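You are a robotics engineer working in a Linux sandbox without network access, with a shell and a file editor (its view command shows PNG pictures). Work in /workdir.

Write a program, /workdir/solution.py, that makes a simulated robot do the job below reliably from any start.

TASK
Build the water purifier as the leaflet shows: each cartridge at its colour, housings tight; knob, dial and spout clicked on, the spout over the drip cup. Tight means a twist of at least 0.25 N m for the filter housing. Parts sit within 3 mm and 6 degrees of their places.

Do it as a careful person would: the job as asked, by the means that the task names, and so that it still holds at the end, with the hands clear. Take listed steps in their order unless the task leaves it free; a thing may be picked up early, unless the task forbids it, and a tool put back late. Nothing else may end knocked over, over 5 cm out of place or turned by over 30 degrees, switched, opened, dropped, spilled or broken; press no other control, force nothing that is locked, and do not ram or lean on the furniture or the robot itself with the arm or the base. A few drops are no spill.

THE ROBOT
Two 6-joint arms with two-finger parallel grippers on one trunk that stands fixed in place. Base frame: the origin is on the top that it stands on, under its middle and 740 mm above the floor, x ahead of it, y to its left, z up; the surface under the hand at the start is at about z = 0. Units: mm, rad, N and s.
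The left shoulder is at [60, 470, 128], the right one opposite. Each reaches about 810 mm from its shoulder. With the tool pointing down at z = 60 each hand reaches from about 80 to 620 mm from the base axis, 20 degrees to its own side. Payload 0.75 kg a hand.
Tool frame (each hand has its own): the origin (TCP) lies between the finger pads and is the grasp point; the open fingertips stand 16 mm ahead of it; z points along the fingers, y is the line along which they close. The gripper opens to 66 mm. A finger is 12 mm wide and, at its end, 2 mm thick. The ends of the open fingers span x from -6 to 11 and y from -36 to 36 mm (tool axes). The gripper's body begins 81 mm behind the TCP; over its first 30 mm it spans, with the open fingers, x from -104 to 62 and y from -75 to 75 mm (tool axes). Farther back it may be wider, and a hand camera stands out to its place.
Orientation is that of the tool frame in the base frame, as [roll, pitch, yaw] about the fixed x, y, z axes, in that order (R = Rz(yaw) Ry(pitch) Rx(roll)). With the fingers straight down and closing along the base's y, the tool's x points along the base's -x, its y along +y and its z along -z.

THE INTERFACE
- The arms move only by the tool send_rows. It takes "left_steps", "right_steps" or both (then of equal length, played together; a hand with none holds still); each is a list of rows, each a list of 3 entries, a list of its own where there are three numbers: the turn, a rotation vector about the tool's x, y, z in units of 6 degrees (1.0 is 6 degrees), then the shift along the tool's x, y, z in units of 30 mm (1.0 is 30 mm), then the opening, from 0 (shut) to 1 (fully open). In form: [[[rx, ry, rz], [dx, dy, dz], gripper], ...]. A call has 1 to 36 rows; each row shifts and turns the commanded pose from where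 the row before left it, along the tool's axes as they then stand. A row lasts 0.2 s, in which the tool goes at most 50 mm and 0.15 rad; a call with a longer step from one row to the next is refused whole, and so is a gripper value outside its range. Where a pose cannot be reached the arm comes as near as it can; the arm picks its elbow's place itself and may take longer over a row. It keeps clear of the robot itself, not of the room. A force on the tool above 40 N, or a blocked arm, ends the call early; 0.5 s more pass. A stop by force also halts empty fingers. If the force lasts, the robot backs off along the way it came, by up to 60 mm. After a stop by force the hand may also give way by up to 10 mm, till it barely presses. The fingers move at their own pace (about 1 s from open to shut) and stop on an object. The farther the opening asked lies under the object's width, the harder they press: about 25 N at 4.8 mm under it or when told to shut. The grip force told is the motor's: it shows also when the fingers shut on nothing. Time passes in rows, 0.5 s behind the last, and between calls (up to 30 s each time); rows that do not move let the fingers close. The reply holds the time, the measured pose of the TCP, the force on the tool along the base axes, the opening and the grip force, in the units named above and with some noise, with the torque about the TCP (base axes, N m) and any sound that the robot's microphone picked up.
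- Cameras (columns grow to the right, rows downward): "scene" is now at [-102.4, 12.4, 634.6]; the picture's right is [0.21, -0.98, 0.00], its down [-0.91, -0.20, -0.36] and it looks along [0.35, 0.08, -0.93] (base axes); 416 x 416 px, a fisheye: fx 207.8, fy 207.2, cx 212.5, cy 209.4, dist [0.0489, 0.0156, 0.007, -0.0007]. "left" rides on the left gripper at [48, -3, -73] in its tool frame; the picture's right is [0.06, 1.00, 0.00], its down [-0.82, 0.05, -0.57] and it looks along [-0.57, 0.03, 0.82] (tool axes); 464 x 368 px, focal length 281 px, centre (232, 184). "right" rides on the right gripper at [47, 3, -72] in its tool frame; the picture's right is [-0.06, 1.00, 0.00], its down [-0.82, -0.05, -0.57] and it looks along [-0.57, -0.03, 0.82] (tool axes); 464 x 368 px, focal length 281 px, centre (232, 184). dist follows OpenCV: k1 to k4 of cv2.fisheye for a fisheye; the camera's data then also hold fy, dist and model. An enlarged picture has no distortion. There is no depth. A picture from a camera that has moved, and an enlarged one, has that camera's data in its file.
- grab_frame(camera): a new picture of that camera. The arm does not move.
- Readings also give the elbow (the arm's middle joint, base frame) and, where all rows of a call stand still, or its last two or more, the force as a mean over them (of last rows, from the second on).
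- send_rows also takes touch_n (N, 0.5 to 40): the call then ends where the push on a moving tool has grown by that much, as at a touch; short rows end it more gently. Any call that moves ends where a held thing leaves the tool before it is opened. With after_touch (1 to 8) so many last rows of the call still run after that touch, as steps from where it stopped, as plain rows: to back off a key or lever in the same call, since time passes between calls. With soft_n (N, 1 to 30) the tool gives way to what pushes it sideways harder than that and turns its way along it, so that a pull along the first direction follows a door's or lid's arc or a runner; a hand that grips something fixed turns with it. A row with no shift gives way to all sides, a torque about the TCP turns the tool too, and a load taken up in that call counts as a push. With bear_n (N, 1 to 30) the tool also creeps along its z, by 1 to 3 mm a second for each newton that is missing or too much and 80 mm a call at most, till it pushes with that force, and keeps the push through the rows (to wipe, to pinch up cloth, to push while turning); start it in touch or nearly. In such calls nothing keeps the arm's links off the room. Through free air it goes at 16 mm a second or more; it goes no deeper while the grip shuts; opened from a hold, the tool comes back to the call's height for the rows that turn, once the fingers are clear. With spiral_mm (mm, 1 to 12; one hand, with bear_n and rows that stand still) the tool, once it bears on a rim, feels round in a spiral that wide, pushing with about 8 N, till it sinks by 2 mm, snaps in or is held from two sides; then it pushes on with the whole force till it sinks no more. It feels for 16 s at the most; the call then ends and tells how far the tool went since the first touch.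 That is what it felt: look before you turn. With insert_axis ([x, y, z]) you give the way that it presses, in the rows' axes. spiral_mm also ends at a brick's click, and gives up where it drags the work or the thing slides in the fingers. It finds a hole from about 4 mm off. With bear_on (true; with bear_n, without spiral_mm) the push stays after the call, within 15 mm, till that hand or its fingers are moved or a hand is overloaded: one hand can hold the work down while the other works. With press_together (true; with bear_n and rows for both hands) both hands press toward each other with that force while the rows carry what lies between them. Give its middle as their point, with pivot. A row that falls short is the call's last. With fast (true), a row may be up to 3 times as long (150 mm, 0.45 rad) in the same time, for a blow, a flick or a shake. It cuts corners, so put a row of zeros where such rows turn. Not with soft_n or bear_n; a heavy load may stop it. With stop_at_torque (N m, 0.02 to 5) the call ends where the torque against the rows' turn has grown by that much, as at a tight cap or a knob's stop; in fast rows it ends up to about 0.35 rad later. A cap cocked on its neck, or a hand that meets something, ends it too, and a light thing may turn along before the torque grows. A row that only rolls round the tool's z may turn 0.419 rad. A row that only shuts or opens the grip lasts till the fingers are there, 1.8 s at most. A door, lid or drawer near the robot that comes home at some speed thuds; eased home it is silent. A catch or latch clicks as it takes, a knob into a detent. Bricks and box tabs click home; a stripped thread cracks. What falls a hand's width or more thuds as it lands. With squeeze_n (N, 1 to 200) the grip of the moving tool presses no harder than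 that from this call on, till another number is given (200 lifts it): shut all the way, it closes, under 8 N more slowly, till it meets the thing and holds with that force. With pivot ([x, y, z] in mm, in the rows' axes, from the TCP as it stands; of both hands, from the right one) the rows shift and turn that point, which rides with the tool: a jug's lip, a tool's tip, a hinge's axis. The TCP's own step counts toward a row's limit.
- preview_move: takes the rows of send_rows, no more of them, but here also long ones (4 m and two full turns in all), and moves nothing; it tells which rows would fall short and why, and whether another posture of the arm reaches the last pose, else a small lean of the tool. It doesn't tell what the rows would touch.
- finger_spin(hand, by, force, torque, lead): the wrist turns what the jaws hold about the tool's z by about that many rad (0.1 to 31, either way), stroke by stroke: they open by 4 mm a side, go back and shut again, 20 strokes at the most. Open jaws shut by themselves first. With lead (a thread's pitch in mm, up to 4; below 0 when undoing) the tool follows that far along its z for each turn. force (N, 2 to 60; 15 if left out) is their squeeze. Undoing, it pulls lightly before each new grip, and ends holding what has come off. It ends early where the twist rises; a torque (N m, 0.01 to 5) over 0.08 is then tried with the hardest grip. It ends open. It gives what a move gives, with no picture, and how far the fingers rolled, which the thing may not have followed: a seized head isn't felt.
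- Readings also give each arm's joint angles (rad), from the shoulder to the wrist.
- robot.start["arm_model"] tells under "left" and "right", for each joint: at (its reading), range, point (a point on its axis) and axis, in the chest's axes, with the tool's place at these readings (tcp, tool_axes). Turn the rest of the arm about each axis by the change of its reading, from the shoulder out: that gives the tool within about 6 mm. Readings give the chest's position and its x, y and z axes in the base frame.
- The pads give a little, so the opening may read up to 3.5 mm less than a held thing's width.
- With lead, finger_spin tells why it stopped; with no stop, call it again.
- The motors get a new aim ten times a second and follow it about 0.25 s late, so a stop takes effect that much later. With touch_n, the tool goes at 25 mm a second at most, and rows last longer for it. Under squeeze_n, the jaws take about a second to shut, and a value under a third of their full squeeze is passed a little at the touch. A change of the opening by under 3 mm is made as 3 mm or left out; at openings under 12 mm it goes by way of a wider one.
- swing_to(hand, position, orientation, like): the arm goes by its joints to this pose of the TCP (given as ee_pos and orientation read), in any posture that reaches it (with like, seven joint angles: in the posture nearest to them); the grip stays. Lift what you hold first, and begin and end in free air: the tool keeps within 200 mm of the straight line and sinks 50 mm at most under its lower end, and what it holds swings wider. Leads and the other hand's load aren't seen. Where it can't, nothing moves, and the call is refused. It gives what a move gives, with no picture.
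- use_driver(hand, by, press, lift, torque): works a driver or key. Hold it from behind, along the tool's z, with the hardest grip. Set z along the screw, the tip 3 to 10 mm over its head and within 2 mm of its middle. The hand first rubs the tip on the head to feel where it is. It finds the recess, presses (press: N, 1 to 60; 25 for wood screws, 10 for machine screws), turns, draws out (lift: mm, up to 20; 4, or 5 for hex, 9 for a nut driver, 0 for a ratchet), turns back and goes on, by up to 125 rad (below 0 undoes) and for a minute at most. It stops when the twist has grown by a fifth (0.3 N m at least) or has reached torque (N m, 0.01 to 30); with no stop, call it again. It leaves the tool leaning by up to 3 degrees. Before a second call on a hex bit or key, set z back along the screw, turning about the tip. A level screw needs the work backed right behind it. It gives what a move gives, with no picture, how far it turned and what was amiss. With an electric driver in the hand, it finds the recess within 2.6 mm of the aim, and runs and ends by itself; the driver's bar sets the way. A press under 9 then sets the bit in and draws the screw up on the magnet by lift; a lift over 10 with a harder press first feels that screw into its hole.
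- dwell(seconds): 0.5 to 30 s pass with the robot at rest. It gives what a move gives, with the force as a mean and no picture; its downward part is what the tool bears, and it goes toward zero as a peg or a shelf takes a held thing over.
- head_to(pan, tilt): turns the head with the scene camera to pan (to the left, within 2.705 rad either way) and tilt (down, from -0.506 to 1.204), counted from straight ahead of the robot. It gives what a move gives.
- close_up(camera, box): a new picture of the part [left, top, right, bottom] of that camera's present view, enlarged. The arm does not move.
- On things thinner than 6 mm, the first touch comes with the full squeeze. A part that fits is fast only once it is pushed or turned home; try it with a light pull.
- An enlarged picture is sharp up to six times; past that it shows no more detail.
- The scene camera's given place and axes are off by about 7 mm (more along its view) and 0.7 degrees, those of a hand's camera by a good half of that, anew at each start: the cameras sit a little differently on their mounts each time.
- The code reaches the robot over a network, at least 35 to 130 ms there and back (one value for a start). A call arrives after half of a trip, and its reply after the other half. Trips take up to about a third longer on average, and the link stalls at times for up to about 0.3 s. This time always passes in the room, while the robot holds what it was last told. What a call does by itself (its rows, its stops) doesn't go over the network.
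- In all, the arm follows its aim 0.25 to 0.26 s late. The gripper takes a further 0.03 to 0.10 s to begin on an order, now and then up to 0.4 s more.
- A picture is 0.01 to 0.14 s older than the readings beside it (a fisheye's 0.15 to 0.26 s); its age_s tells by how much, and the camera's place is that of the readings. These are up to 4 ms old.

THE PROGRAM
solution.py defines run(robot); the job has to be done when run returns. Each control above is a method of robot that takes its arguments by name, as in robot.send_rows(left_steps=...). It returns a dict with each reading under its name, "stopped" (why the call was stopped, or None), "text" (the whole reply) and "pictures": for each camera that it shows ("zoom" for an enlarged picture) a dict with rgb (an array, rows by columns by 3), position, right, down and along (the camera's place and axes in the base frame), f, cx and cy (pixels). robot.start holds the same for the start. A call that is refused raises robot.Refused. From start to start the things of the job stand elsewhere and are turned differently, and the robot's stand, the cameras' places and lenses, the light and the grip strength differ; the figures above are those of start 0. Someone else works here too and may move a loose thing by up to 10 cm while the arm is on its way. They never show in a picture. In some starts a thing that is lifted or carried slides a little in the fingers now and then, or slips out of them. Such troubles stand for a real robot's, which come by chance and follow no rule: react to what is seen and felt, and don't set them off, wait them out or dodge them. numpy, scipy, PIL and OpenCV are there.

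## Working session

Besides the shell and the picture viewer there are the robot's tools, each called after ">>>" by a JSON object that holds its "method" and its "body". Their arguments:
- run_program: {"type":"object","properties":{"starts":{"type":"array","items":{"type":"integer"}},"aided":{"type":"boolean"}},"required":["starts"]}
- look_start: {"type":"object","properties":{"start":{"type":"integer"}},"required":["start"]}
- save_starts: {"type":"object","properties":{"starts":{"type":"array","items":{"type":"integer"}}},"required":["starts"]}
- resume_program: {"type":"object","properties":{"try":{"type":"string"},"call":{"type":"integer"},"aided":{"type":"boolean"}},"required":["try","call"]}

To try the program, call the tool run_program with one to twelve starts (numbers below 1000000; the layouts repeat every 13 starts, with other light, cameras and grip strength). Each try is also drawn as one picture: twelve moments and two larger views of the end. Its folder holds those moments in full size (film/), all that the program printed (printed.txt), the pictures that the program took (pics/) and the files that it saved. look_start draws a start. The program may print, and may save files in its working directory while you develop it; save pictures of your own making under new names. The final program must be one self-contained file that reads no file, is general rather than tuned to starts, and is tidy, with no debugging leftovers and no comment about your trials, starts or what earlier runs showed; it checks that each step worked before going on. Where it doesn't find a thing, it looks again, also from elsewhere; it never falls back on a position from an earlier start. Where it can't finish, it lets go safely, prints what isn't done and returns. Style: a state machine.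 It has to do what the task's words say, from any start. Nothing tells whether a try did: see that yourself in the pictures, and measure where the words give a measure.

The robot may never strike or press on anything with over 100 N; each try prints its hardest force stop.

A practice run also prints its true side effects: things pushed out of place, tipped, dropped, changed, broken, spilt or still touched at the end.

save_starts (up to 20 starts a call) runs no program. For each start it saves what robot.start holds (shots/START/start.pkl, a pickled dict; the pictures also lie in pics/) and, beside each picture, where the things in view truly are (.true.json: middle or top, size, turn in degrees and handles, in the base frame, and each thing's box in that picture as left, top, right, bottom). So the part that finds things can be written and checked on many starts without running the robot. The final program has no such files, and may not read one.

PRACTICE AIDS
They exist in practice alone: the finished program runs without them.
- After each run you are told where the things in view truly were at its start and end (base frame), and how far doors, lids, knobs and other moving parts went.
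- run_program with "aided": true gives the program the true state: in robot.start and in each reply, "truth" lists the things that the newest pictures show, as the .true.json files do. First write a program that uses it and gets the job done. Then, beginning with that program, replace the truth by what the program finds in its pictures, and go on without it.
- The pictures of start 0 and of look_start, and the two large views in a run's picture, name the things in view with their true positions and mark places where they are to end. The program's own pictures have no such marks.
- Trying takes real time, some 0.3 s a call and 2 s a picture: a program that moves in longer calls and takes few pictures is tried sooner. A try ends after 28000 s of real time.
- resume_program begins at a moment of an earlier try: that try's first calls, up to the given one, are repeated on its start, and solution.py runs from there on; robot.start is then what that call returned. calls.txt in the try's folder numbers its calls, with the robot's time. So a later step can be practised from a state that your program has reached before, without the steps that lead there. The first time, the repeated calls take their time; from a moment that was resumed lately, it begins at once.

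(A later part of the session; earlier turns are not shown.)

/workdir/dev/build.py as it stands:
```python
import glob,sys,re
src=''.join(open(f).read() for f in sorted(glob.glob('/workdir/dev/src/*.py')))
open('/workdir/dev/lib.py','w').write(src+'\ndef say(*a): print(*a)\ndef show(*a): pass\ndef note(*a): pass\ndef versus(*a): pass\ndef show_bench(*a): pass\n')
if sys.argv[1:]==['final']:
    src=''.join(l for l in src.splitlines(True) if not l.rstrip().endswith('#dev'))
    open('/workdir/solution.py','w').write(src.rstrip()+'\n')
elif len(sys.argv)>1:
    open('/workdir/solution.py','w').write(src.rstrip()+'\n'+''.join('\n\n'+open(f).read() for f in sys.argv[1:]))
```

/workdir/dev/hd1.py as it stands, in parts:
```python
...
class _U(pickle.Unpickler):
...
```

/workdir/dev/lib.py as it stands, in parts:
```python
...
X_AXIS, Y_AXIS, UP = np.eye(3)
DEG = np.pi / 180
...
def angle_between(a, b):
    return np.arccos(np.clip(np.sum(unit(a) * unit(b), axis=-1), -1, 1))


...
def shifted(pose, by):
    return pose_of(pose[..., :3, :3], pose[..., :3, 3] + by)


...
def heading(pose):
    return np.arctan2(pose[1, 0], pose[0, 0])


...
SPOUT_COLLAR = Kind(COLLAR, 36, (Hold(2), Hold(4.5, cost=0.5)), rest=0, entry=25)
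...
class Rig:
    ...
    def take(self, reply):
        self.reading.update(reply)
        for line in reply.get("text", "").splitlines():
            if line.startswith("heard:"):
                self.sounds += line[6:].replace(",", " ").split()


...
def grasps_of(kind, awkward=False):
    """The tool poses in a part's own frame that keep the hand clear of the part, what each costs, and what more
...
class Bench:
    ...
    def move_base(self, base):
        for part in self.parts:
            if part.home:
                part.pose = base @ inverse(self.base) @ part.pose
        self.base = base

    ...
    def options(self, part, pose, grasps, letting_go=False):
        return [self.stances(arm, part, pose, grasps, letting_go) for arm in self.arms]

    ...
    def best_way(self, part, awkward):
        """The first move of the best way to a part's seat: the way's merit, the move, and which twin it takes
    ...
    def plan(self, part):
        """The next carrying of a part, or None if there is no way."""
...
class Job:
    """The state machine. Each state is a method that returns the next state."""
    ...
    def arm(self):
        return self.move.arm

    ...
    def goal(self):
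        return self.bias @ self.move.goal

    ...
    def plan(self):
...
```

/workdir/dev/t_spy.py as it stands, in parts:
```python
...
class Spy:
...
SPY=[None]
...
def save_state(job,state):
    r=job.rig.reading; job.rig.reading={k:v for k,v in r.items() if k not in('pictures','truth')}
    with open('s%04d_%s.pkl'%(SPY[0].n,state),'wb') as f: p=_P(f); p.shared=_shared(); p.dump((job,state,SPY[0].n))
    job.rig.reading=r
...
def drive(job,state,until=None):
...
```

```bash
cd /workdir/dev; cat hd1.py | head -30; cat t_res.py; grep -H "PLAN spout collar" ../runs/06[0-9]_start*/log.txt ../runs/05[5-9]_start*/log.txt | awk '{split($1,a,"start"); k=a[2]+0; if (k%13==8) print}' | cut -c1-200
```

```text
import sys,glob,json,pickle,re,numpy as np,cv2
import lib
from lib import *
from PIL import Image
np.set_printoptions(precision=2,suppress=True,linewidth=220)
class _U(pickle.Unpickler):
    def persistent_load(s,k): return None if k in('robot','view') else getattr(lib,k)
def case(d):
    s=sorted(glob.glob(d+'/s*_inspect.pkl'))[-1]; w=sorted(glob.glob(d+'/w*.pkl'))[-1]
    if 'sight' not in w or int(w.split('/w')[-1][:4])-int(s.split('/s')[-1][:4])>5: return
    job=_U(open(s,'rb')).load()[0]
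    if job.kind is not SWAN_NECK: return
    png,f,c,pose,free,truth=pickle.load(open(w,'rb'))
    rgb=cv2.imdecode(png,1); zoom=View(rgb,f,c,pose,np.unpackbits(free)[:rgb.shape[0]*rgb.shape[1]].reshape(rgb.shape[:2]).astype('f4'))
    arm=job.arm
    p=sorted(glob.glob(d+'/pics/*_%s.png'%arm.side),key=lambda p:int(p.split('/')[-1].split('_')[0]))[-1]
    j=json.load(open(p[:-4]+'.json'))
    wide=View(np.array(Image.open(p).convert('RGB')),j['f'],(j['cx'],j['cy']),pose)
    for hull in Fingers(arm.opening).hulls(): wide.cover(carry(pose@inverse(arm.mount),hull),3+wide.f/140)
    l=[l for l in open(d+'/log.txt') if l.startswith('TRUTH spout ') and 'collar' not in l][-1]
    m=re.search(r'z\[36.0, 161.0\] tilt 0 yaw (-?\d+)',l)
    if not m: return
    return job,[wide,zoom] if f>1.2*j['f'] else [wide],(int(m[1])+180)%360-180
if __name__=='__main__':
  E=[]
  for d in sorted(glob.glob('/workdir/runs/05[2-7]_start*')+glob.glob('/workdir/runs/060_start*')):
    try: r=case(d)
    except Exception as e: print(d,'x',repr(e)[:80]); continue
    if not r: continue
    job,views,true=r
plain_run=run
def run(robot):
    if robot.start['t']==0: return plain_run(robot)
    path,until=open('/workdir/dev/RES').read().split()
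    job,state=load_state(robot,path)
    drive(job,state,lambda job,name:name=='choose' and job.bench.parts[int(until)].done)
../runs/060_start99/log.txt:PLAN spout collar left merit -0.20 seat leans 48 48 from [215.23 168.85  -0.03] truth [-1.1 -0.4 -0.   0.   0. ]
../runs/065_start7002/log.txt:PLAN spout collar left merit -3.95 seat leans 37 37 from [217.13 169.34  -0.02] truth [-1.1 -1.2 -0.   0.   0. ]
../runs/066_start8003/log.txt:PLAN spout collar left merit -4.14 seat leans 37 37 from [214.46 168.33  -0.02] truth [-1.2 -1.4 -0.   0.   0. ]
../runs/066_start8016/log.txt:PLAN spout collar left merit -4.12 seat leans 37 37 from [216.27 168.89  -0.02] truth [-1.2 -1.4 -0.   0.   0. ]
../runs/066_start8029/log.txt:PLAN spout collar left merit -4.13 seat leans 37 37 from [214.6  168.84  -0.03] truth [-1.3 -1.7 -0.   0.   0. ]
../runs/069_start8042/log.txt:PLAN spout collar left merit -4.13 seat leans 37 37 from [216.11 168.62  -0.02] truth [-1.1 -1.4 -0.   0.   0. ]
../runs/069_start8055/log.txt:PLAN spout collar left merit -4.13 seat leans 37 37 from [215.62 169.22  -0.02] truth [-1.3 -1.4 -0.   0.   0. ]
../runs/056_start1035/log.txt:PLAN spout collar left merit 0.81 (array([186.46, 223.54]), np.float64(-45.00000000000002)) leans 43 47 from [216.82 169.63  -0.03] truth [-1.3 -1.4 -0.   0.   0. ]
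../runs/056_start1035/log.txt:PLAN spout collar right merit 1.10 (array([270., 180.]), np.float64(0.0)) leans 31 31 from [ 296.26 -322.25   -0.04] truth [ 103.4 -545.6  -13.     0.    90. ]
```

```bash
cd /workdir/dev; python3 build.py; ls ../runs/060_start99/s*plan.pkl | tail -5; grep -nE "^-- .* plan|^PLAN" ../runs/060_start99/log.txt | tail -8 | cut -c1-170; cat > cl1.py <<'EOF'
from hd1 import *
from hd1 import _U
import copy
def load(p): return _U(open(p,'rb')).load()[0]
def collar_job(d):
    for s in sorted(glob.glob(d+'/s*_plan.pkl')):
        job=load(s)
        if job.kind is SPOUT_COLLAR: return job
if __name__=='__main__':
    job=collar_job('/workdir/runs/060_start99'); b=job.bench; part=job.part; base=b.base
    print(base[:3,3],heading(base)/DEG,[a.shoulder for a in b.arms])
    grasps,costs,push=grasps_of(part.kind,False); print(len(grasps))
    for d in [(0,0),(3,0),(-3,0),(0,3),(0,-3),(-6,0),(-3,-3),(-3,3),(6,0),(10,0),(-10,0)]:
        b.move_base(shifted(base,np.r_[d,0]))
        o=b.options(part,b.base@part.seat,grasps,True)
        m=b.plan(copy.copy(part)) if 0 else b.best_way(part,False)
        print(d,[np.round(q[np.isfinite(q)],2).tolist() for t,q in o],'way %.2f'%m[0],m[1].arm.side,m[1].final,m[1].goal[:3,3])
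EOF
python3 cl1.py
```

```text
../runs/060_start99/s0644_plan.pkl
../runs/060_start99/s0680_plan.pkl
../runs/060_start99/s0712_plan.pkl
../runs/060_start99/s0743_plan.pkl
../runs/060_start99/s0787_plan.pkl
836:-- 680 plan 1188 real 1141
837:PLAN drip grille left merit 1.44 seat leans 16 16 from [396.79 352.05  -0.06] truth [-1.7  0.8 -0.6  0.   0. ]
863:-- 712 plan 1226 real 1171
864:PLAN spout collar left merit -0.20 seat leans 48 48 from [215.23 168.85  -0.03] truth [-1.1 -0.4 -0.   0.   0. ]
891:-- 743 plan 1270 real 1206
892:PLAN spout right merit 0.87 (array([135.28,   8.42]), np.float64(73.03381732540198)) leans 23 24 from [ 275.58 -173.56   11.83] truth [-0.1  0.7 -0.7  3.5  4. ]
929:-- 787 plan 1342 real 1263
930:PLAN spout left merit 0.75 seat leans 42 37 from [134.95   3.17  37.64] truth [-1.  -3.3 -1.6  4.6  3. ]
[262.26  43.5    0.  ] -179.96618267459803 [array([ 58.98, 469.49, 128.32]), array([  62.21, -468.7 ,  126.78])]
30
(0, 0) [[-4.73, -4.89, 0.05, -4.21, -4.35, -4.84, -4.73, -4.89, 0.11, -4.21, -4.35, -4.52], [-5.44, -4.7, -4.99, -4.19, -5.43, -4.69, -4.99, -4.19]] way -0.17 left True [135.28   8.42  26.  ]
(3, 0) [[-5.24, -4.68, -0.03, 0.09, -4.16, -0.03, -4.8, -5.24, -4.68, 0.01, 0.15, -4.16, 0.06, -4.48], [-5.4, -0.05, -4.95, 0.1, -5.4, -0.05, -4.95, 0.11]] way -0.13 left True [138.28   8.42  26.  ]
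(-3, 0) [[-4.8, -4.92, -0.0, -4.27, -4.38, -4.89, -4.79, -4.92, 0.05, -4.27, -4.38, -4.55], [-5.48, -4.73, -5.03, -4.22, -5.48, -4.73, -5.03, -4.22]] way -0.23 left True [132.28   8.42  26.  ]
(0, 3) [[-4.72, -4.89, 0.06, -4.2, -4.35, -4.83, -4.72, -4.88, 0.12, -4.2, -4.34, -4.51], [-5.45, -4.7, -5.0, -4.2, -5.44, -4.7, -5.0, -4.2]] way -0.16 left True [135.28  11.42  26.  ]
(0, -3) [[-4.75, -4.9, 0.04, -4.22, -4.36, -4.86, -4.74, -4.89, 0.1, -4.22, -4.36, -4.53], [-5.43, -4.69, -4.98, -0.04, -5.42, -4.68, -4.98, 0.02]] way -0.18 left True [135.28   5.42  26.  ]
(-6, 0) [[-4.91, -4.95, -0.08, -4.35, -4.42, -4.95, -4.9, -4.95, -0.02, -4.35, -4.41, -4.58], [-5.53, -4.77, -5.08, -4.26, -5.53, -4.77, -5.08, -4.26]] way -0.30 left True [129.28   8.42  26.  ]
(-3, -3) [[-4.81, -4.93, -0.02, -4.28, -4.39, -4.9, -4.81, -4.92, 0.04, -4.28, -4.39, -4.56], [-5.47, -4.72, -5.02, -4.21, -5.47, -4.72, -5.02, -4.21]] way -0.24 left True [132.28   5.42  26.  ]
(-3, 3) [[-4.78, -4.92, 0.01, -4.25, -4.38, -4.88, -4.78, -4.91, 0.06, -4.25, -4.37, -4.54], [-5.49, -4.74, -5.04, -4.23, -5.49, -4.74, -5.04, -4.23]] way -0.21 left True [132.28  11.42  26.  ]
(6, 0) [[-5.15, -4.64, 0.07, 0.13, -4.12, 0.07, -4.77, -5.15, -4.64, 0.09, 0.19, -4.12, 0.14, -4.45], [-5.37, 0.03, -4.86, -4.92, 0.16, -5.36, 0.03, -4.86, -4.92, 0.17]] way -0.08 left True [141.28   8.42  26.  ]
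(10, 0) [[-4.73, -5.28, 0.3, 0.14, 0.18, -4.27, -4.07, 0.14, -4.72, -4.61, -5.28, 0.3, 0.16, 0.24, -4.27, 0.2, 0.21, -4.4], [-5.68, -5.32, 0.1, -4.71, -4.88, 0.23, -5.68, -5.32, 0.1, -4.71, -4.88, 0.24]] way 0.23 left True [145.28   8.42  26.  ]
(-10, 0) [[-5.0, -4.2, -4.46, -5.11, -5.0, -4.19, -4.46, -4.63], [-5.62, -4.84, -5.15, -4.32, -5.62, -4.83, -5.15, -4.32]] way -4.46 left True [125.28   8.42  26.  ]
```

```bash
cd /workdir/dev; sed -n 1,215p src/40_arm.py
```

```text
# -------------------------------------------------------------------- arms

UPPER_ARM, ELBOW_BEND = np.hypot(300, 59.55), np.arctan2(59.55, 300)
FOREARM, HAND = 300.0, 199.7
FULL_OPENING = 66.0
WAIST_LIMIT = 1.37  # about here the shoulder meets the trunk
TOOL_IN_LINK = np.array([[0.0, 0, 1], [0, 1, 0], [-1, 0, 0]])
POINTING_DOWN = np.diag([-1.0, 1, -1])
PINCH = np.array([3.0, 0.0, 16.0])  # the middle between the fingertips, in the tool's frame
TIP_POINTS, FINGER_POINTS = 24, 84  # so many of the hand's points lie on the fingertips and on the fingers
# By how much (rad) each joint stays behind its aim.
SAG, SAG_PER_MM = np.array([0, 4, -10, 0, 0, 0]) / 1000, np.array([0, -5e-5, 0, 0, 0, 0])
FRICTION = np.array([4.6, 10, 7, 3, 3, 4]) / 1000
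STIFFNESS = np.array([43, 265, 227, 78, 37, 10.4]) * 1000  # of the joints, in N mm / rad


class Trouble(Exception):
    """A step did not work; the state machine decides what to try next."""


def tool_axes(bearing, lean):
    """Fingers level with each other, pointing down and leaning toward the bearing."""
    return turn(2, bearing) @ turn(1, -np.asarray(lean, float)) @ POINTING_DOWN


def hand_points(opening):
    """Points on the hand's surface in the tool's frame; the fingers come first."""
    fingers = []
    for z, back, front, inner, outer in ((16, -2, 8.5, 0, 2), (6, -6, 11, 0.5, 6.5), (-6, -10, 14, 1, 11),
                                         (-20, -15, 18, 2, 16), (-34, -21, 22, 3, 21), (-48, -26, 27, 3, 24),
                                         (-64, -22, 22, 3, 24)):
        fingers += [(x, side * (opening / 2 + y), z) for side in (-1, 1) for x in (back, (back + front) / 2, front)
                    for y in (inner, outer)]
    bar = grid((-21, 1, 23), np.linspace(-75, 75, 9), (-72, -102))
    camera = grid((26, 42, 62), (-9, 9), (-71, -92))
    block = [(x, y, z) for x, z in ((-36, -80), (-62, -103), (-78, -96), (-95, -89), (-113, -118), (-72, -137))
             for y in (-22, 0, 22)]
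    wrist = [(33 * np.cos(a), 33 * np.sin(a), z) for z in (-125, -160, -195, -225) for a in np.arange(6) * 60 * DEG]
    return np.concatenate([fingers, bar, camera, block, wrist])


class Arm:
    """One arm with its camera. Joints and poses are the true ones unless named as read or aimed."""

    def __init__(self, rig, side):
        self.rig, self.side = rig, side
        start = rig.reading
        model = start["arm_model"][side]
        self.sign = np.sign(model["axis"][0][2])
        self.shoulder = self.told_shoulder = np.add(model["point"][1], start["chest position"])
        self.limits = np.delete(model["range"], 2, 0)
        self.limits[0] = np.clip(self.limits[0], -2.0, WAIST_LIMIT)
        self.offsets = np.zeros(6)
        picture = start["pictures"][side]
        self.told_mount = inverse(self.read_pose) @ camera_pose(picture)
        self.mount = self.told_mount
        self.focal = picture["f"]
        self.size = np.array(picture["rgb"].shape[1::-1])
        self.jaw = 1.0
        self.aim = self.read_joints
        self.aim_known = False
        self.drift, self.friction = np.zeros(6), FRICTION

    # kinematics

    def links(self, q):
        """The elbow, the wrist and the tool's pose."""
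        q = np.moveaxis(np.asarray(q, float), -1, 0)
        waist = turn(2, self.sign * q[0])
        elbow = self.shoulder + (waist @ turn(1, q[1] + ELBOW_BEND))[..., 2] * UPPER_ARM
        forearm = waist @ turn(1, q[1] + q[2] - np.pi / 2)
        wrist = elbow + forearm[..., 0] * FOREARM
        hand = forearm @ turn(0, self.sign * q[3]) @ turn(1, q[4]) @ turn(0, self.sign * q[5])
        return elbow, wrist, pose_of(hand @ TOOL_IN_LINK, wrist + hand[..., 0] * HAND)

    def forward(self, q):
        return self.links(q)[2]

    def told(self, q):
        """The tool's pose as the robot reckons it from read joints."""
        return shifted(self.forward(q), self.told_shoulder - self.shoulder)

    def solve(self, pose):
        """Joints for tool poses, and how much room (rad) they leave to every limit; below 0: out of reach."""
        d = pose[..., :3, 3] - pose[..., :3, 2] * HAND - self.shoulder
        reach = np.linalg.norm(d, axis=-1)
        waist = np.arctan2(d[..., 1], d[..., 0])
        raised = np.arccos(np.clip((UPPER_ARM ** 2 + reach ** 2 - FOREARM ** 2) / (2 * UPPER_ARM * reach), -1, 1))
        bent = np.arccos(np.clip((reach ** 2 - UPPER_ARM ** 2 - FOREARM ** 2) / (2 * UPPER_ARM * FOREARM), -1, 1))
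        shoulder = np.arctan2(np.hypot(d[..., 0], d[..., 1]), d[..., 2]) - raised - ELBOW_BEND
        elbow = bent + ELBOW_BEND
        forearm = turn(2, waist) @ turn(1, shoulder + elbow - np.pi / 2)
        m = np.swapaxes(forearm, -1, -2) @ pose[..., :3, :3] @ TOOL_IN_LINK.T
        q = np.stack([self.sign * waist, shoulder, elbow, self.sign * np.arctan2(m[..., 1, 0], -m[..., 2, 0]),
                      np.arccos(np.clip(m[..., 0, 0], -1, 1)), self.sign * np.arctan2(m[..., 0, 1], m[..., 0, 2])], -1)
        read = q - self.offsets
        room = np.minimum(read - self.limits[:, 0], self.limits[:, 1] - read).min(-1) - 0.04
        return q, np.min([room, bent - 0.2, np.minimum(q, read)[..., 4] - 0.2, 2.4 - np.abs(q[..., 3])], 0)

    def stretch(self, pose):
        """How nearly the arm is at full stretch for tool poses: 0 with a hand's width to spare, 1 with none."""
        reach = np.linalg.norm(pose[..., :3, 3] - pose[..., :3, 2] * HAND - self.shoulder, axis=-1)
        return np.clip(1 - (UPPER_ARM + FOREARM - reach) / 60, 0, 1)

    def joint_step(self, q, pose, target):
        """The small change of joints that moves the tool from the pose to the target."""
        scale = np.array([150, 150, 150, 1, 1, 1])
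        here = self.forward(q)
        slopes = np.stack([step_between(here, t) for t in self.forward(q + 1e-5 * np.eye(6))], 1) * 1e5
        slopes *= scale[:, None]
        return np.linalg.solve(slopes.T @ slopes + 100 * np.eye(6), slopes.T @ (step_between(pose, target) * scale))

    def levers(self, q, point):
        """How far a point of the tool moves with each joint (3 x 6, mm / rad)."""
        return ((self.forward(q + 1e-5 * np.eye(6)) - self.forward(q))[:, :3] @ np.r_[point, 1]).T * 1e5

    def pushing(self, pose, force):
        """The joints to aim at for the fingertips to push with a force, if something holds them at the pose."""
        q = self.solve(pose)[0]
        return q + force @ self.levers(q, PINCH) / STIFFNESS

    def outline(self):
        """Sets of points whose hulls hold the arm."""
        elbow, wrist, tool = self.links(self.joints)
        cube = grid(*[(-42, 42)] * 3)
        hand = Fingers(self.opening).hulls() + [hand_points(self.opening)[FINGER_POINTS:]]
        return [np.vstack([self.shoulder + cube, elbow + cube]), np.vstack([elbow + cube, wrist + cube])] + [
            carry(tool, points) for points in hand]

    def solids(self):
        elbow, wrist, tool = self.links(self.joints)
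        side = self.opening / 2
        hand = [box((-113, -75, -137), (62, 75, -70)), box((-27, -side - 50, -70), (27, side + 50, -25)),
                box((-15, -side - 16, -25), (18, side + 16, 16)), cylinder(42, -HAND - 40, -100)]
        return [rod(self.shoulder, elbow, 48), rod(elbow, wrist, 42)] + [solid.placed(tool) for solid in hand]

    # readings

    def reads(self, name):
        return self.rig.reading[f"{self.side}_{name}"]

    @property
    def read_pose(self):
        return pose_of(Rotation.from_euler("xyz", self.reads("orientation")).as_matrix(), self.reads("ee_pos"))

    @property
    def read_joints(self):
        q = np.delete(self.reads("joint angles"), 2)
        return q + self.joint_step(q, self.told(q), self.read_pose)

    @property
    def joints(self):
        return self.read_joints + self.offsets

    @property
    def pose(self):
        return self.forward(self.joints)

    @property
    def opening(self):
        return self.reads("grip_width")

    # motion

    def lag(self, q, way):
        """How far the aim must lead joints that move in the given ways, against weight and friction."""
        lever = np.linalg.norm(self.links(q)[1][:2] - self.shoulder[:2])
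        return SAG + lever * SAG_PER_MM + self.friction * way + self.drift

    def send(self, rows, **options):
        """Plays rows. Returns why they were stopped, or None."""
        self.rig.take(self.rig.robot.send_rows(**{f"{self.side}_steps": rows}, **options))
        reply = self.rig.reading
        return reply["stopped"] or ("out of reach" if "out of reach" in reply["text"] else None)

    def rest(self):
        """Aims the joints afresh at where they stand, after a call that left the aim unknown."""
        self.aim = self.read_joints
        aim = self.aim + self.lag(self.aim, 0)
        pose = self.told(aim)
        try:
            self.rig.take(self.rig.robot.swing_to(
                hand=self.side, position=pose[:3, 3].tolist(), like=np.insert(aim, 2, 0).tolist(),
                orientation=Rotation.from_matrix(pose[:3, :3]).as_euler("xyz").tolist()))
            self.aim, self.aim_known = aim, True
        except self.rig.robot.Refused:
            self.aim_known = False

    def press(self, pushes, done=lambda: False):
        """Pushes on what holds the hand up with one force after another, till it is done, and eases off again.
        Where the force is well over the joints' friction, the readings keep it straight."""
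        trim = np.zeros(3)
        for push in pushes:
            stopped = self.follow([self.pushing(self.pose, push + trim)] * 4, free=False, relax=False)
            say('   bearing', push, self.reads('contact_force'), self.pose[:3, 3], self.rig.sounds)  #dev
            if stopped or done():
                break
            trim = np.clip(trim + 0.6 * (push + self.reads("contact_force")) * (push[2] < -12), -12, 12)
        self.ease()

    @property
    def outward(self):
        return unit((self.pose[:3, 3] - self.shoulder) * (1, 1, 0))

    def ease(self):
        self.follow([self.joints] * 2, free=False)

    def follow(self, path, free=True, relax=True, **options):
        """Plays a path of joints, one row each, and takes the aim's lead back at its end if it is to relax.
        A move through free air also tells how the aim has drifted. Returns why it was stopped, or None."""
        start = last = self.read_joints
        way, aims = np.zeros(6), [self.aim]
        for i, q in enumerate(np.asarray(path) - self.offsets):
            moves = np.abs(q - last) > 7e-4
            way, last = np.where(moves, np.sign(q - last), way), np.where(moves, q, last)
```

```bash
cd /workdir/dev; cat > t_c.py <<'EOF'
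def run(robot):
    SPY[0]=Spy(robot); job=Job(SPY[0])
    drive(job,'orient',lambda job,name:name=='choose'); save_state(job,'choose')
EOF
python3 build.py t_spy.py t_c.py
```

```text
(no output)
```

>>> {"method": "run_program", "body": {"starts": [112,113], "aided": true}}

```text
start 112: the program ran to its end; ended at 91 s after 47 calls; force stops 0; side effects: none; picture: runs/071_start112/film.png
truly, at the start (base frame, mm): purifier base middle [265.0, 42.0, 28.0], turned -179.0 degrees; sealing ring middle [303.0, 270.0, 17.0], turned -61.0 degrees; sediment cartridge middle [181.0, -259.0, 48.0], turned -74.0 degrees; sealing ring middle [259.0, 348.0, 17.0], turned -61.0 degrees; carbon cartridge middle [310.0, -446.0, 48.0], turned 37.0 degrees; sealing ring middle [215.0, 427.0, 17.0], turned -61.0 degrees; membrane cartridge middle [257.0, -288.0, 48.0], turned -115.0 degrees; spout collar middle [217.0, 168.0, 5.0], turned -49.0 degrees; drip cup middle [215.0, -374.0, 11.0], turned 154.0 degrees; drip grille middle [396.0, 353.0, 5.0], turned -85.0 degrees; filter housing middle [383.0, -158.0, 29.0], turned -57.0 degrees; filter housing middle [429.0, -303.0, 29.0], turned 160.0 degrees; filter housing middle [444.0, -401.0, 57.0], turned -96.0 degrees; swan-neck spout middle [251.0, -159.0, 73.0], turned -117.0 degrees; flow knob middle [281.0, -84.0, 10.0], turned 46.0 degrees; month dial middle [127.0, -136.0, 7.0], turned 40.0 degrees
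truly, at the end (base frame, mm): purifier base middle [265.0, 42.0, 28.0], turned -179.0 degrees; sealing ring middle [303.0, 270.0, 17.0], turned -61.0 degrees; sediment cartridge middle [181.0, -259.0, 48.0], turned -74.0 degrees; sealing ring middle [259.0, 348.0, 17.0], turned -61.0 degrees; carbon cartridge middle [310.0, -446.0, 48.0], turned 37.0 degrees; sealing ring middle [215.0, 427.0, 17.0], turned -61.0 degrees; membrane cartridge middle [257.0, -288.0, 48.0], turned -115.0 degrees; spout collar middle [217.0, 168.0, 5.0], turned -49.0 degrees; drip cup middle [215.0, -374.0, 11.0], turned 154.0 degrees; drip grille middle [396.0, 353.0, 5.0], turned -85.0 degrees; filter housing middle [383.0, -158.0, 29.0], turned -57.0 degrees; filter housing middle [429.0, -303.0, 29.0], turned 160.0 degrees; filter housing middle [444.0, -401.0, 57.0], turned -96.0 degrees; swan-neck spout middle [251.0, -159.0, 73.0], turned -117.0 degrees; flow knob middle [281.0, -84.0, 10.0], turned 46.0 degrees; month dial middle [127.0, -136.0, 7.0], turned 40.0 degrees

start 113: the program ran to its end; ended at 119 s after 55 calls; force stops 0; side effects: none; picture: runs/071_start113/film.png
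truly, at the start (base frame, mm): purifier base middle [327.0, -36.0, 28.0], turned 3.0 degrees; sealing ring middle [423.0, 181.0, 17.0], turned -95.0 degrees; sediment cartridge middle [316.0, -404.0, 48.0], turned -72.0 degrees; sealing ring middle [432.0, 271.0, 17.0], turned -95.0 degrees; carbon cartridge middle [255.0, -433.0, 48.0], turned -88.0 degrees; sealing ring middle [440.0, 360.0, 17.0], turned -95.0 degrees; membrane cartridge middle [317.0, -299.0, 48.0], turned 81.0 degrees; spout collar middle [310.0, 142.0, 5.0], turned 127.0 degrees; drip cup middle [235.0, -280.0, 11.0], turned -179.0 degrees; drip grille middle [223.0, 337.0, 5.0], turned -138.0 degrees; filter housing middle [346.0, -172.0, 57.0], turned -97.0 degrees; filter housing middle [421.0, -318.0, 29.0], turned -98.0 degrees; filter housing middle [405.0, -482.0, 29.0], turned -176.0 degrees; swan-neck spout middle [229.0, -182.0, 73.0], turned -103.0 degrees; flow knob middle [513.0, -340.0, 10.0], turned -134.0 degrees; month dial middle [136.0, -244.0, 7.0], turned -30.0 degrees
truly, at the end (base frame, mm): purifier base middle [327.0, -36.0, 28.0], turned 3.0 degrees; sealing ring middle [423.0, 181.0, 17.0], turned -95.0 degrees; sediment cartridge middle [316.0, -404.0, 48.0], turned -72.0 degrees; sealing ring middle [432.0, 271.0, 17.0], turned -95.0 degrees; carbon cartridge middle [255.0, -433.0, 48.0], turned -88.0 degrees; sealing ring middle [440.0, 360.0, 17.0], turned -95.0 degrees; membrane cartridge middle [317.0, -299.0, 48.0], turned 81.0 degrees; spout collar middle [310.0, 142.0, 5.0], turned 127.0 degrees; drip cup middle [235.0, -280.0, 11.0], turned -179.0 degrees; drip grille middle [223.0, 337.0, 5.0], turned -138.0 degrees; filter housing middle [346.0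, -172.0, 57.0], turned -97.0 degrees; filter housing middle [421.0, -318.0, 29.0], turned -98.0 degrees; filter housing middle [405.0, -482.0, 29.0], turned -176.0 degrees; swan-neck spout middle [229.0, -182.0, 73.0], turned -103.0 degrees; flow knob middle [513.0, -340.0, 10.0], turned -134.0 degrees; month dial middle [136.0, -244.0, 7.0], turned -30.0 degrees
```

```bash
cd /workdir/dev; cp final_v15.py ../solution.py; ls ../runs/071_start112/s*; cd ../runs/070_start113; ls pics | sed 's/\..*//' | uniq | sort -n | tail -150 | tr '\n' ' '; grep -n "" calls.txt | sed -n '760,860p' | cut -d: -f2 | tr '\n' ';'
```

```text
../runs/071_start112/s0000_orient.pkl
../runs/071_start112/s0015_calibrate.pkl
../runs/071_start112/s0047_choose.pkl
../runs/071_start112/sag.txt
../runs/071_start112/solution.py
757_left 758_zoom 765_left 766_zoom 768_left 769_left 770_zoom 784_left 785_zoom 787_zoom 788_zoom 789_zoom 790_zoom 791_zoom 792_zoom 793_zoom 794_zoom 797_right 798_right 810_zoom 811_zoom 812_zoom 813_zoom 814_zoom 815_zoom 816_zoom 817_zoom 819_right 820_zoom 824_right 829_zoom 830_zoom 831_zoom 832_zoom 833_zoom 834_zoom 835_zoom 836_zoom 838_right 839_zoom 842_right 850_right 856_zoom 857_zoom 858_zoom 859_zoom 860_zoom 861_zoom 862_zoom 863_zoom 865_right 866_zoom 869_right 872_right 877_zoom 878_zoom 879_zoom 880_zoom 881_zoom 882_zoom 883_zoom 884_zoom 887_right 888_zoom 891_right 896_zoom 897_zoom 898_zoom 899_zoom 900_zoom 901_zoom 902_zoom 903_zoom 905_right 906_zoom 909_right 915_zoom 916_zoom 917_zoom 918_zoom 919_zoom 920_zoom 921_zoom 922_zoom 924_right 925_zoom 928_right 932_left 937_zoom 938_zoom 939_zoom 940_zoom 941_zoom 942_zoom 943_zoom 944_zoom 946_left 947_zoom 952_right 955_right 958_right 965_right 968_right 976_right 979_right 985_zoom 986_zoom 987_zoom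 988_zoom 989_zoom 990_zoom 991_zoom 992_zoom 994_right 995_zoom 998_right 1003_zoom 1004_zoom 1005_zoom 1006_zoom 1007_zoom 1008_zoom 1009_zoom 1010_zoom 1012_right 1013_zoom 1016_right 1022_zoom 1023_zoom 1024_zoom 1025_zoom 1026_zoom 1027_zoom 1028_zoom 1029_zoom 1031_right 1032_zoom 1035_right 1040_zoom 1041_zoom 1042_zoom 1043_zoom 1044_zoom 1045_zoom 1046_zoom 1047_zoom 1049_left 1050_zoom 1054_right 1058_right 760 1256.3 s close_up;761 1270.6 s send_rows;762 1270.7 s grab_frame;763 1270.8 s close_up;764 1285.4 s send_rows;765 1290.8 s send_rows;766 1290.8 s grab_frame;767 1293.1 s send_rows;768 1293.8 s swing_to;769 1296.2 s send_rows;770 1301.0 s send_rows;771 1301.1 s close_up;772 1301.3 s close_up;773 1301.5 s close_up;774 1301.7 s close_up;775 1301.9 s close_up;776 1302.1 s close_up;777 1302.3 s close_up;778 1302.5 s close_up;779 1317.5 s send_rows;780 1317.6 s grab_frame;781 1317.7 s close_up;782 1330.5 s send_rows;783 1335.6 s send_rows;784 1335.7 s grab_frame;785 1338.7 s send_rows;786 1341.8 s send_rows;787 1342.6 s send_rows;788 1343.8 s send_rows;789 1344.8 s send_rows;790 1345.6 s swing_to;791 1347.8 s send_rows;792 1347.9 s grab_frame;793 1349.9 s send_rows;794 1350.7 s swing_to;795 1353.1 s send_rows;796 1357.7 s send_rows;797 1357.8 s close_up;798 1358.0 s close_up;799 1358.2 s close_up;800 1358.4 s close_up;801 1358.5 s close_up;802 1358.8 s close_up;803 1359.0 s close_up;804 1359.1 s close_up;805 1374.1 s send_rows;806 1374.2 s grab_frame;807 1374.3 s close_up;808 1388.0 s send_rows;809 1393.4 s send_rows;810 1393.4 s grab_frame;811 1401.8 s send_rows;812 1403.8 s send_rows;813 1403.9 s grab_frame;814 1406.2 s send_rows;815 1407.0 s swing_to;816 1409.2 s send_rows;817 1413.8 s send_rows;818 1413.8 s close_up;819 1414.0 s close_up;820 1414.2 s close_up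;821 1414.4 s close_up;822 1414.6 s close_up;823 1414.8 s close_up;824 1415.0 s close_up;825 1415.2 s close_up;826 1429.6 s send_rows;827 1429.7 s grab_frame;828 1429.8 s close_up;829 1446.0 s send_rows;830 1451.4 s send_rows;831 1451.4 s grab_frame;832 1453.6 s send_rows;833 1454.4 s swing_to;834 1456.6 s send_rows;835 1461.2 s send_rows;836 1461.3 s close_up;837 1461.5 s close_up;838 1461.7 s close_up;839 1461.9 s close_up;840 1462.1 s close_up;841 1462.3 s close_up;842 1462.5 s close_up;843 1462.7 s close_up;844 1477.3 s send_rows;845 1477.4 s grab_frame;846 1477.5 s close_up;847 1491.7 s send_rows;848 1497.1 s send_rows;849 1497.2 s grab_frame;850 1499.5 s send_rows;851 1500.2 s swing_to;852 1502.4 s send_rows;853 1507.0 s send_rows;854 1507.1 s close_up;855 1507.3 s close_up;856 1507.5 s close_up;857 1507.7 s close_up;858 1507.9 s close_up;859 1508.1 s close_up;860 1508.3 s close_up;
```

```bash
cd /workdir/dev; cat > cl2.py <<'EOF'
from cl1 import *
def transplant(full,cal):
    job=collar_job(full); c=load(cal)
    job.bench.arms=job.rig.arms=c.rig.arms; job.bench.move_base(c.bench.base); job.bench.stands=c.bench.stands
    job.bench.parts[-1].pose=c.bench.parts[-1].pose; job.part.pose=c.bench.parts[-2].pose
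    return job
if __name__=='__main__':
    job=transplant('/workdir/runs/060_start99','/workdir/runs/071_start112/s0047_choose.pkl'); b=job.bench; part=job.part
    print(b.base[:3,3],heading(b.base)/DEG,[(a.shoulder,a.offsets) for a in b.arms])
    grasps,costs,push=grasps_of(part.kind,False)
    lean=np.array([angle_between(g[:3,2],-UP)/DEG*np.sign(g[0,2]) for g in grasps]).round(); print(lean)
    for t,q in b.options(part,b.base@part.seat,grasps,True): print('put',[(l,round(x,2)) for l,x in zip(lean.tolist(),q.tolist()) if x>-99])
    for i in range(5):
        for t,q in b.options(part,part.pose,grasps): print('  take',[(l,round(x,2)) for l,x in zip(lean.tolist(),q.tolist()) if x>-99 and abs(l)>30])
        m=b.best_way(part,False); print('way %.2f'%m[0],m[1].arm.side,'%.2f'%m[1].merit,m[1].final,m[1].goal[:3,3],angle_between(m[1].take[:3,2],-UP)/DEG)
        if m[1].final: break
        part.pose=m[1].goal
EOF
python3 cl2.py
cd ../runs/070_start113; python3 - <<'EOF'
from PIL import Image
n=['797_right','798_right','819_right','820_zoom','824_right','838_right','839_zoom','842_right','850_right','865_right','869_right','872_right']
import glob
print(sorted(glob.glob('pics/79*.png')+glob.glob('pics/80*.png')))
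W=Image.new('RGB',(464*4,368*3))
for i,k in enumerate(n): W.paste(Image.open('pics/%s.png'%k).convert('RGB').resize((464,368)),(464*(i%4),368*(i//4)))
W.save('/tmp/a.png')
EOF
```

```text
[262.57  43.84   0.  ] -179.85607747559916 [(array([ 57.37, 468.9 , 128.13]), array([ 0.02,  0.  ,  0.  , -0.05, -0.01,  0.04])), (array([  62.22, -469.27,  126.59]), array([-0.01,  0.  , -0.01,  0.  ,  0.05,  0.  ]))]
[  0.   8.  16.  24.  31.  37.  43.  48.  -8. -16. -24. -31. -37. -43. -48.   0.   8.  16.  24.  31.  37.  43.  48.  -8. -16. -24. -31. -37. -43. -48.]
put [(37.0, -4.74), (43.0, -4.89), (48.0, 0.07), (-37.0, -4.21), (-43.0, -4.36), (-48.0, -4.83), (37.0, -4.74), (43.0, -4.89), (48.0, 0.13), (-37.0, -4.21), (-43.0, -4.35), (-48.0, -4.51)]
put [(43.0, -5.44), (48.0, -4.69), (-43.0, -4.99), (-48.0, 0.01), (43.0, -5.43), (48.0, -4.69), (-43.0, -4.99), (-48.0, 0.03)]
  take [(31.0, 1.51), (37.0, 1.42), (43.0, 1.34), (48.0, 1.27), (-31.0, 1.53), (-37.0, 1.46), (-43.0, 1.39), (-48.0, -3.54), (31.0, 1.6), (37.0, 1.52), (43.0, 1.44), (48.0, 1.37), (-31.0, 1.62), (-37.0, 1.55), (-43.0, 1.42), (-48.0, 1.11)]
  take [(31.0, 0.78), (37.0, -4.35), (31.0, 0.81), (37.0, -3.5)]
way -0.15 left -0.18 True [135.66   8.53  26.  ] 48.0515780302891
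['pics/790_zoom.png', 'pics/791_zoom.png', 'pics/792_zoom.png', 'pics/793_zoom.png', 'pics/794_zoom.png', 'pics/797_right.png', 'pics/798_right.png']
```

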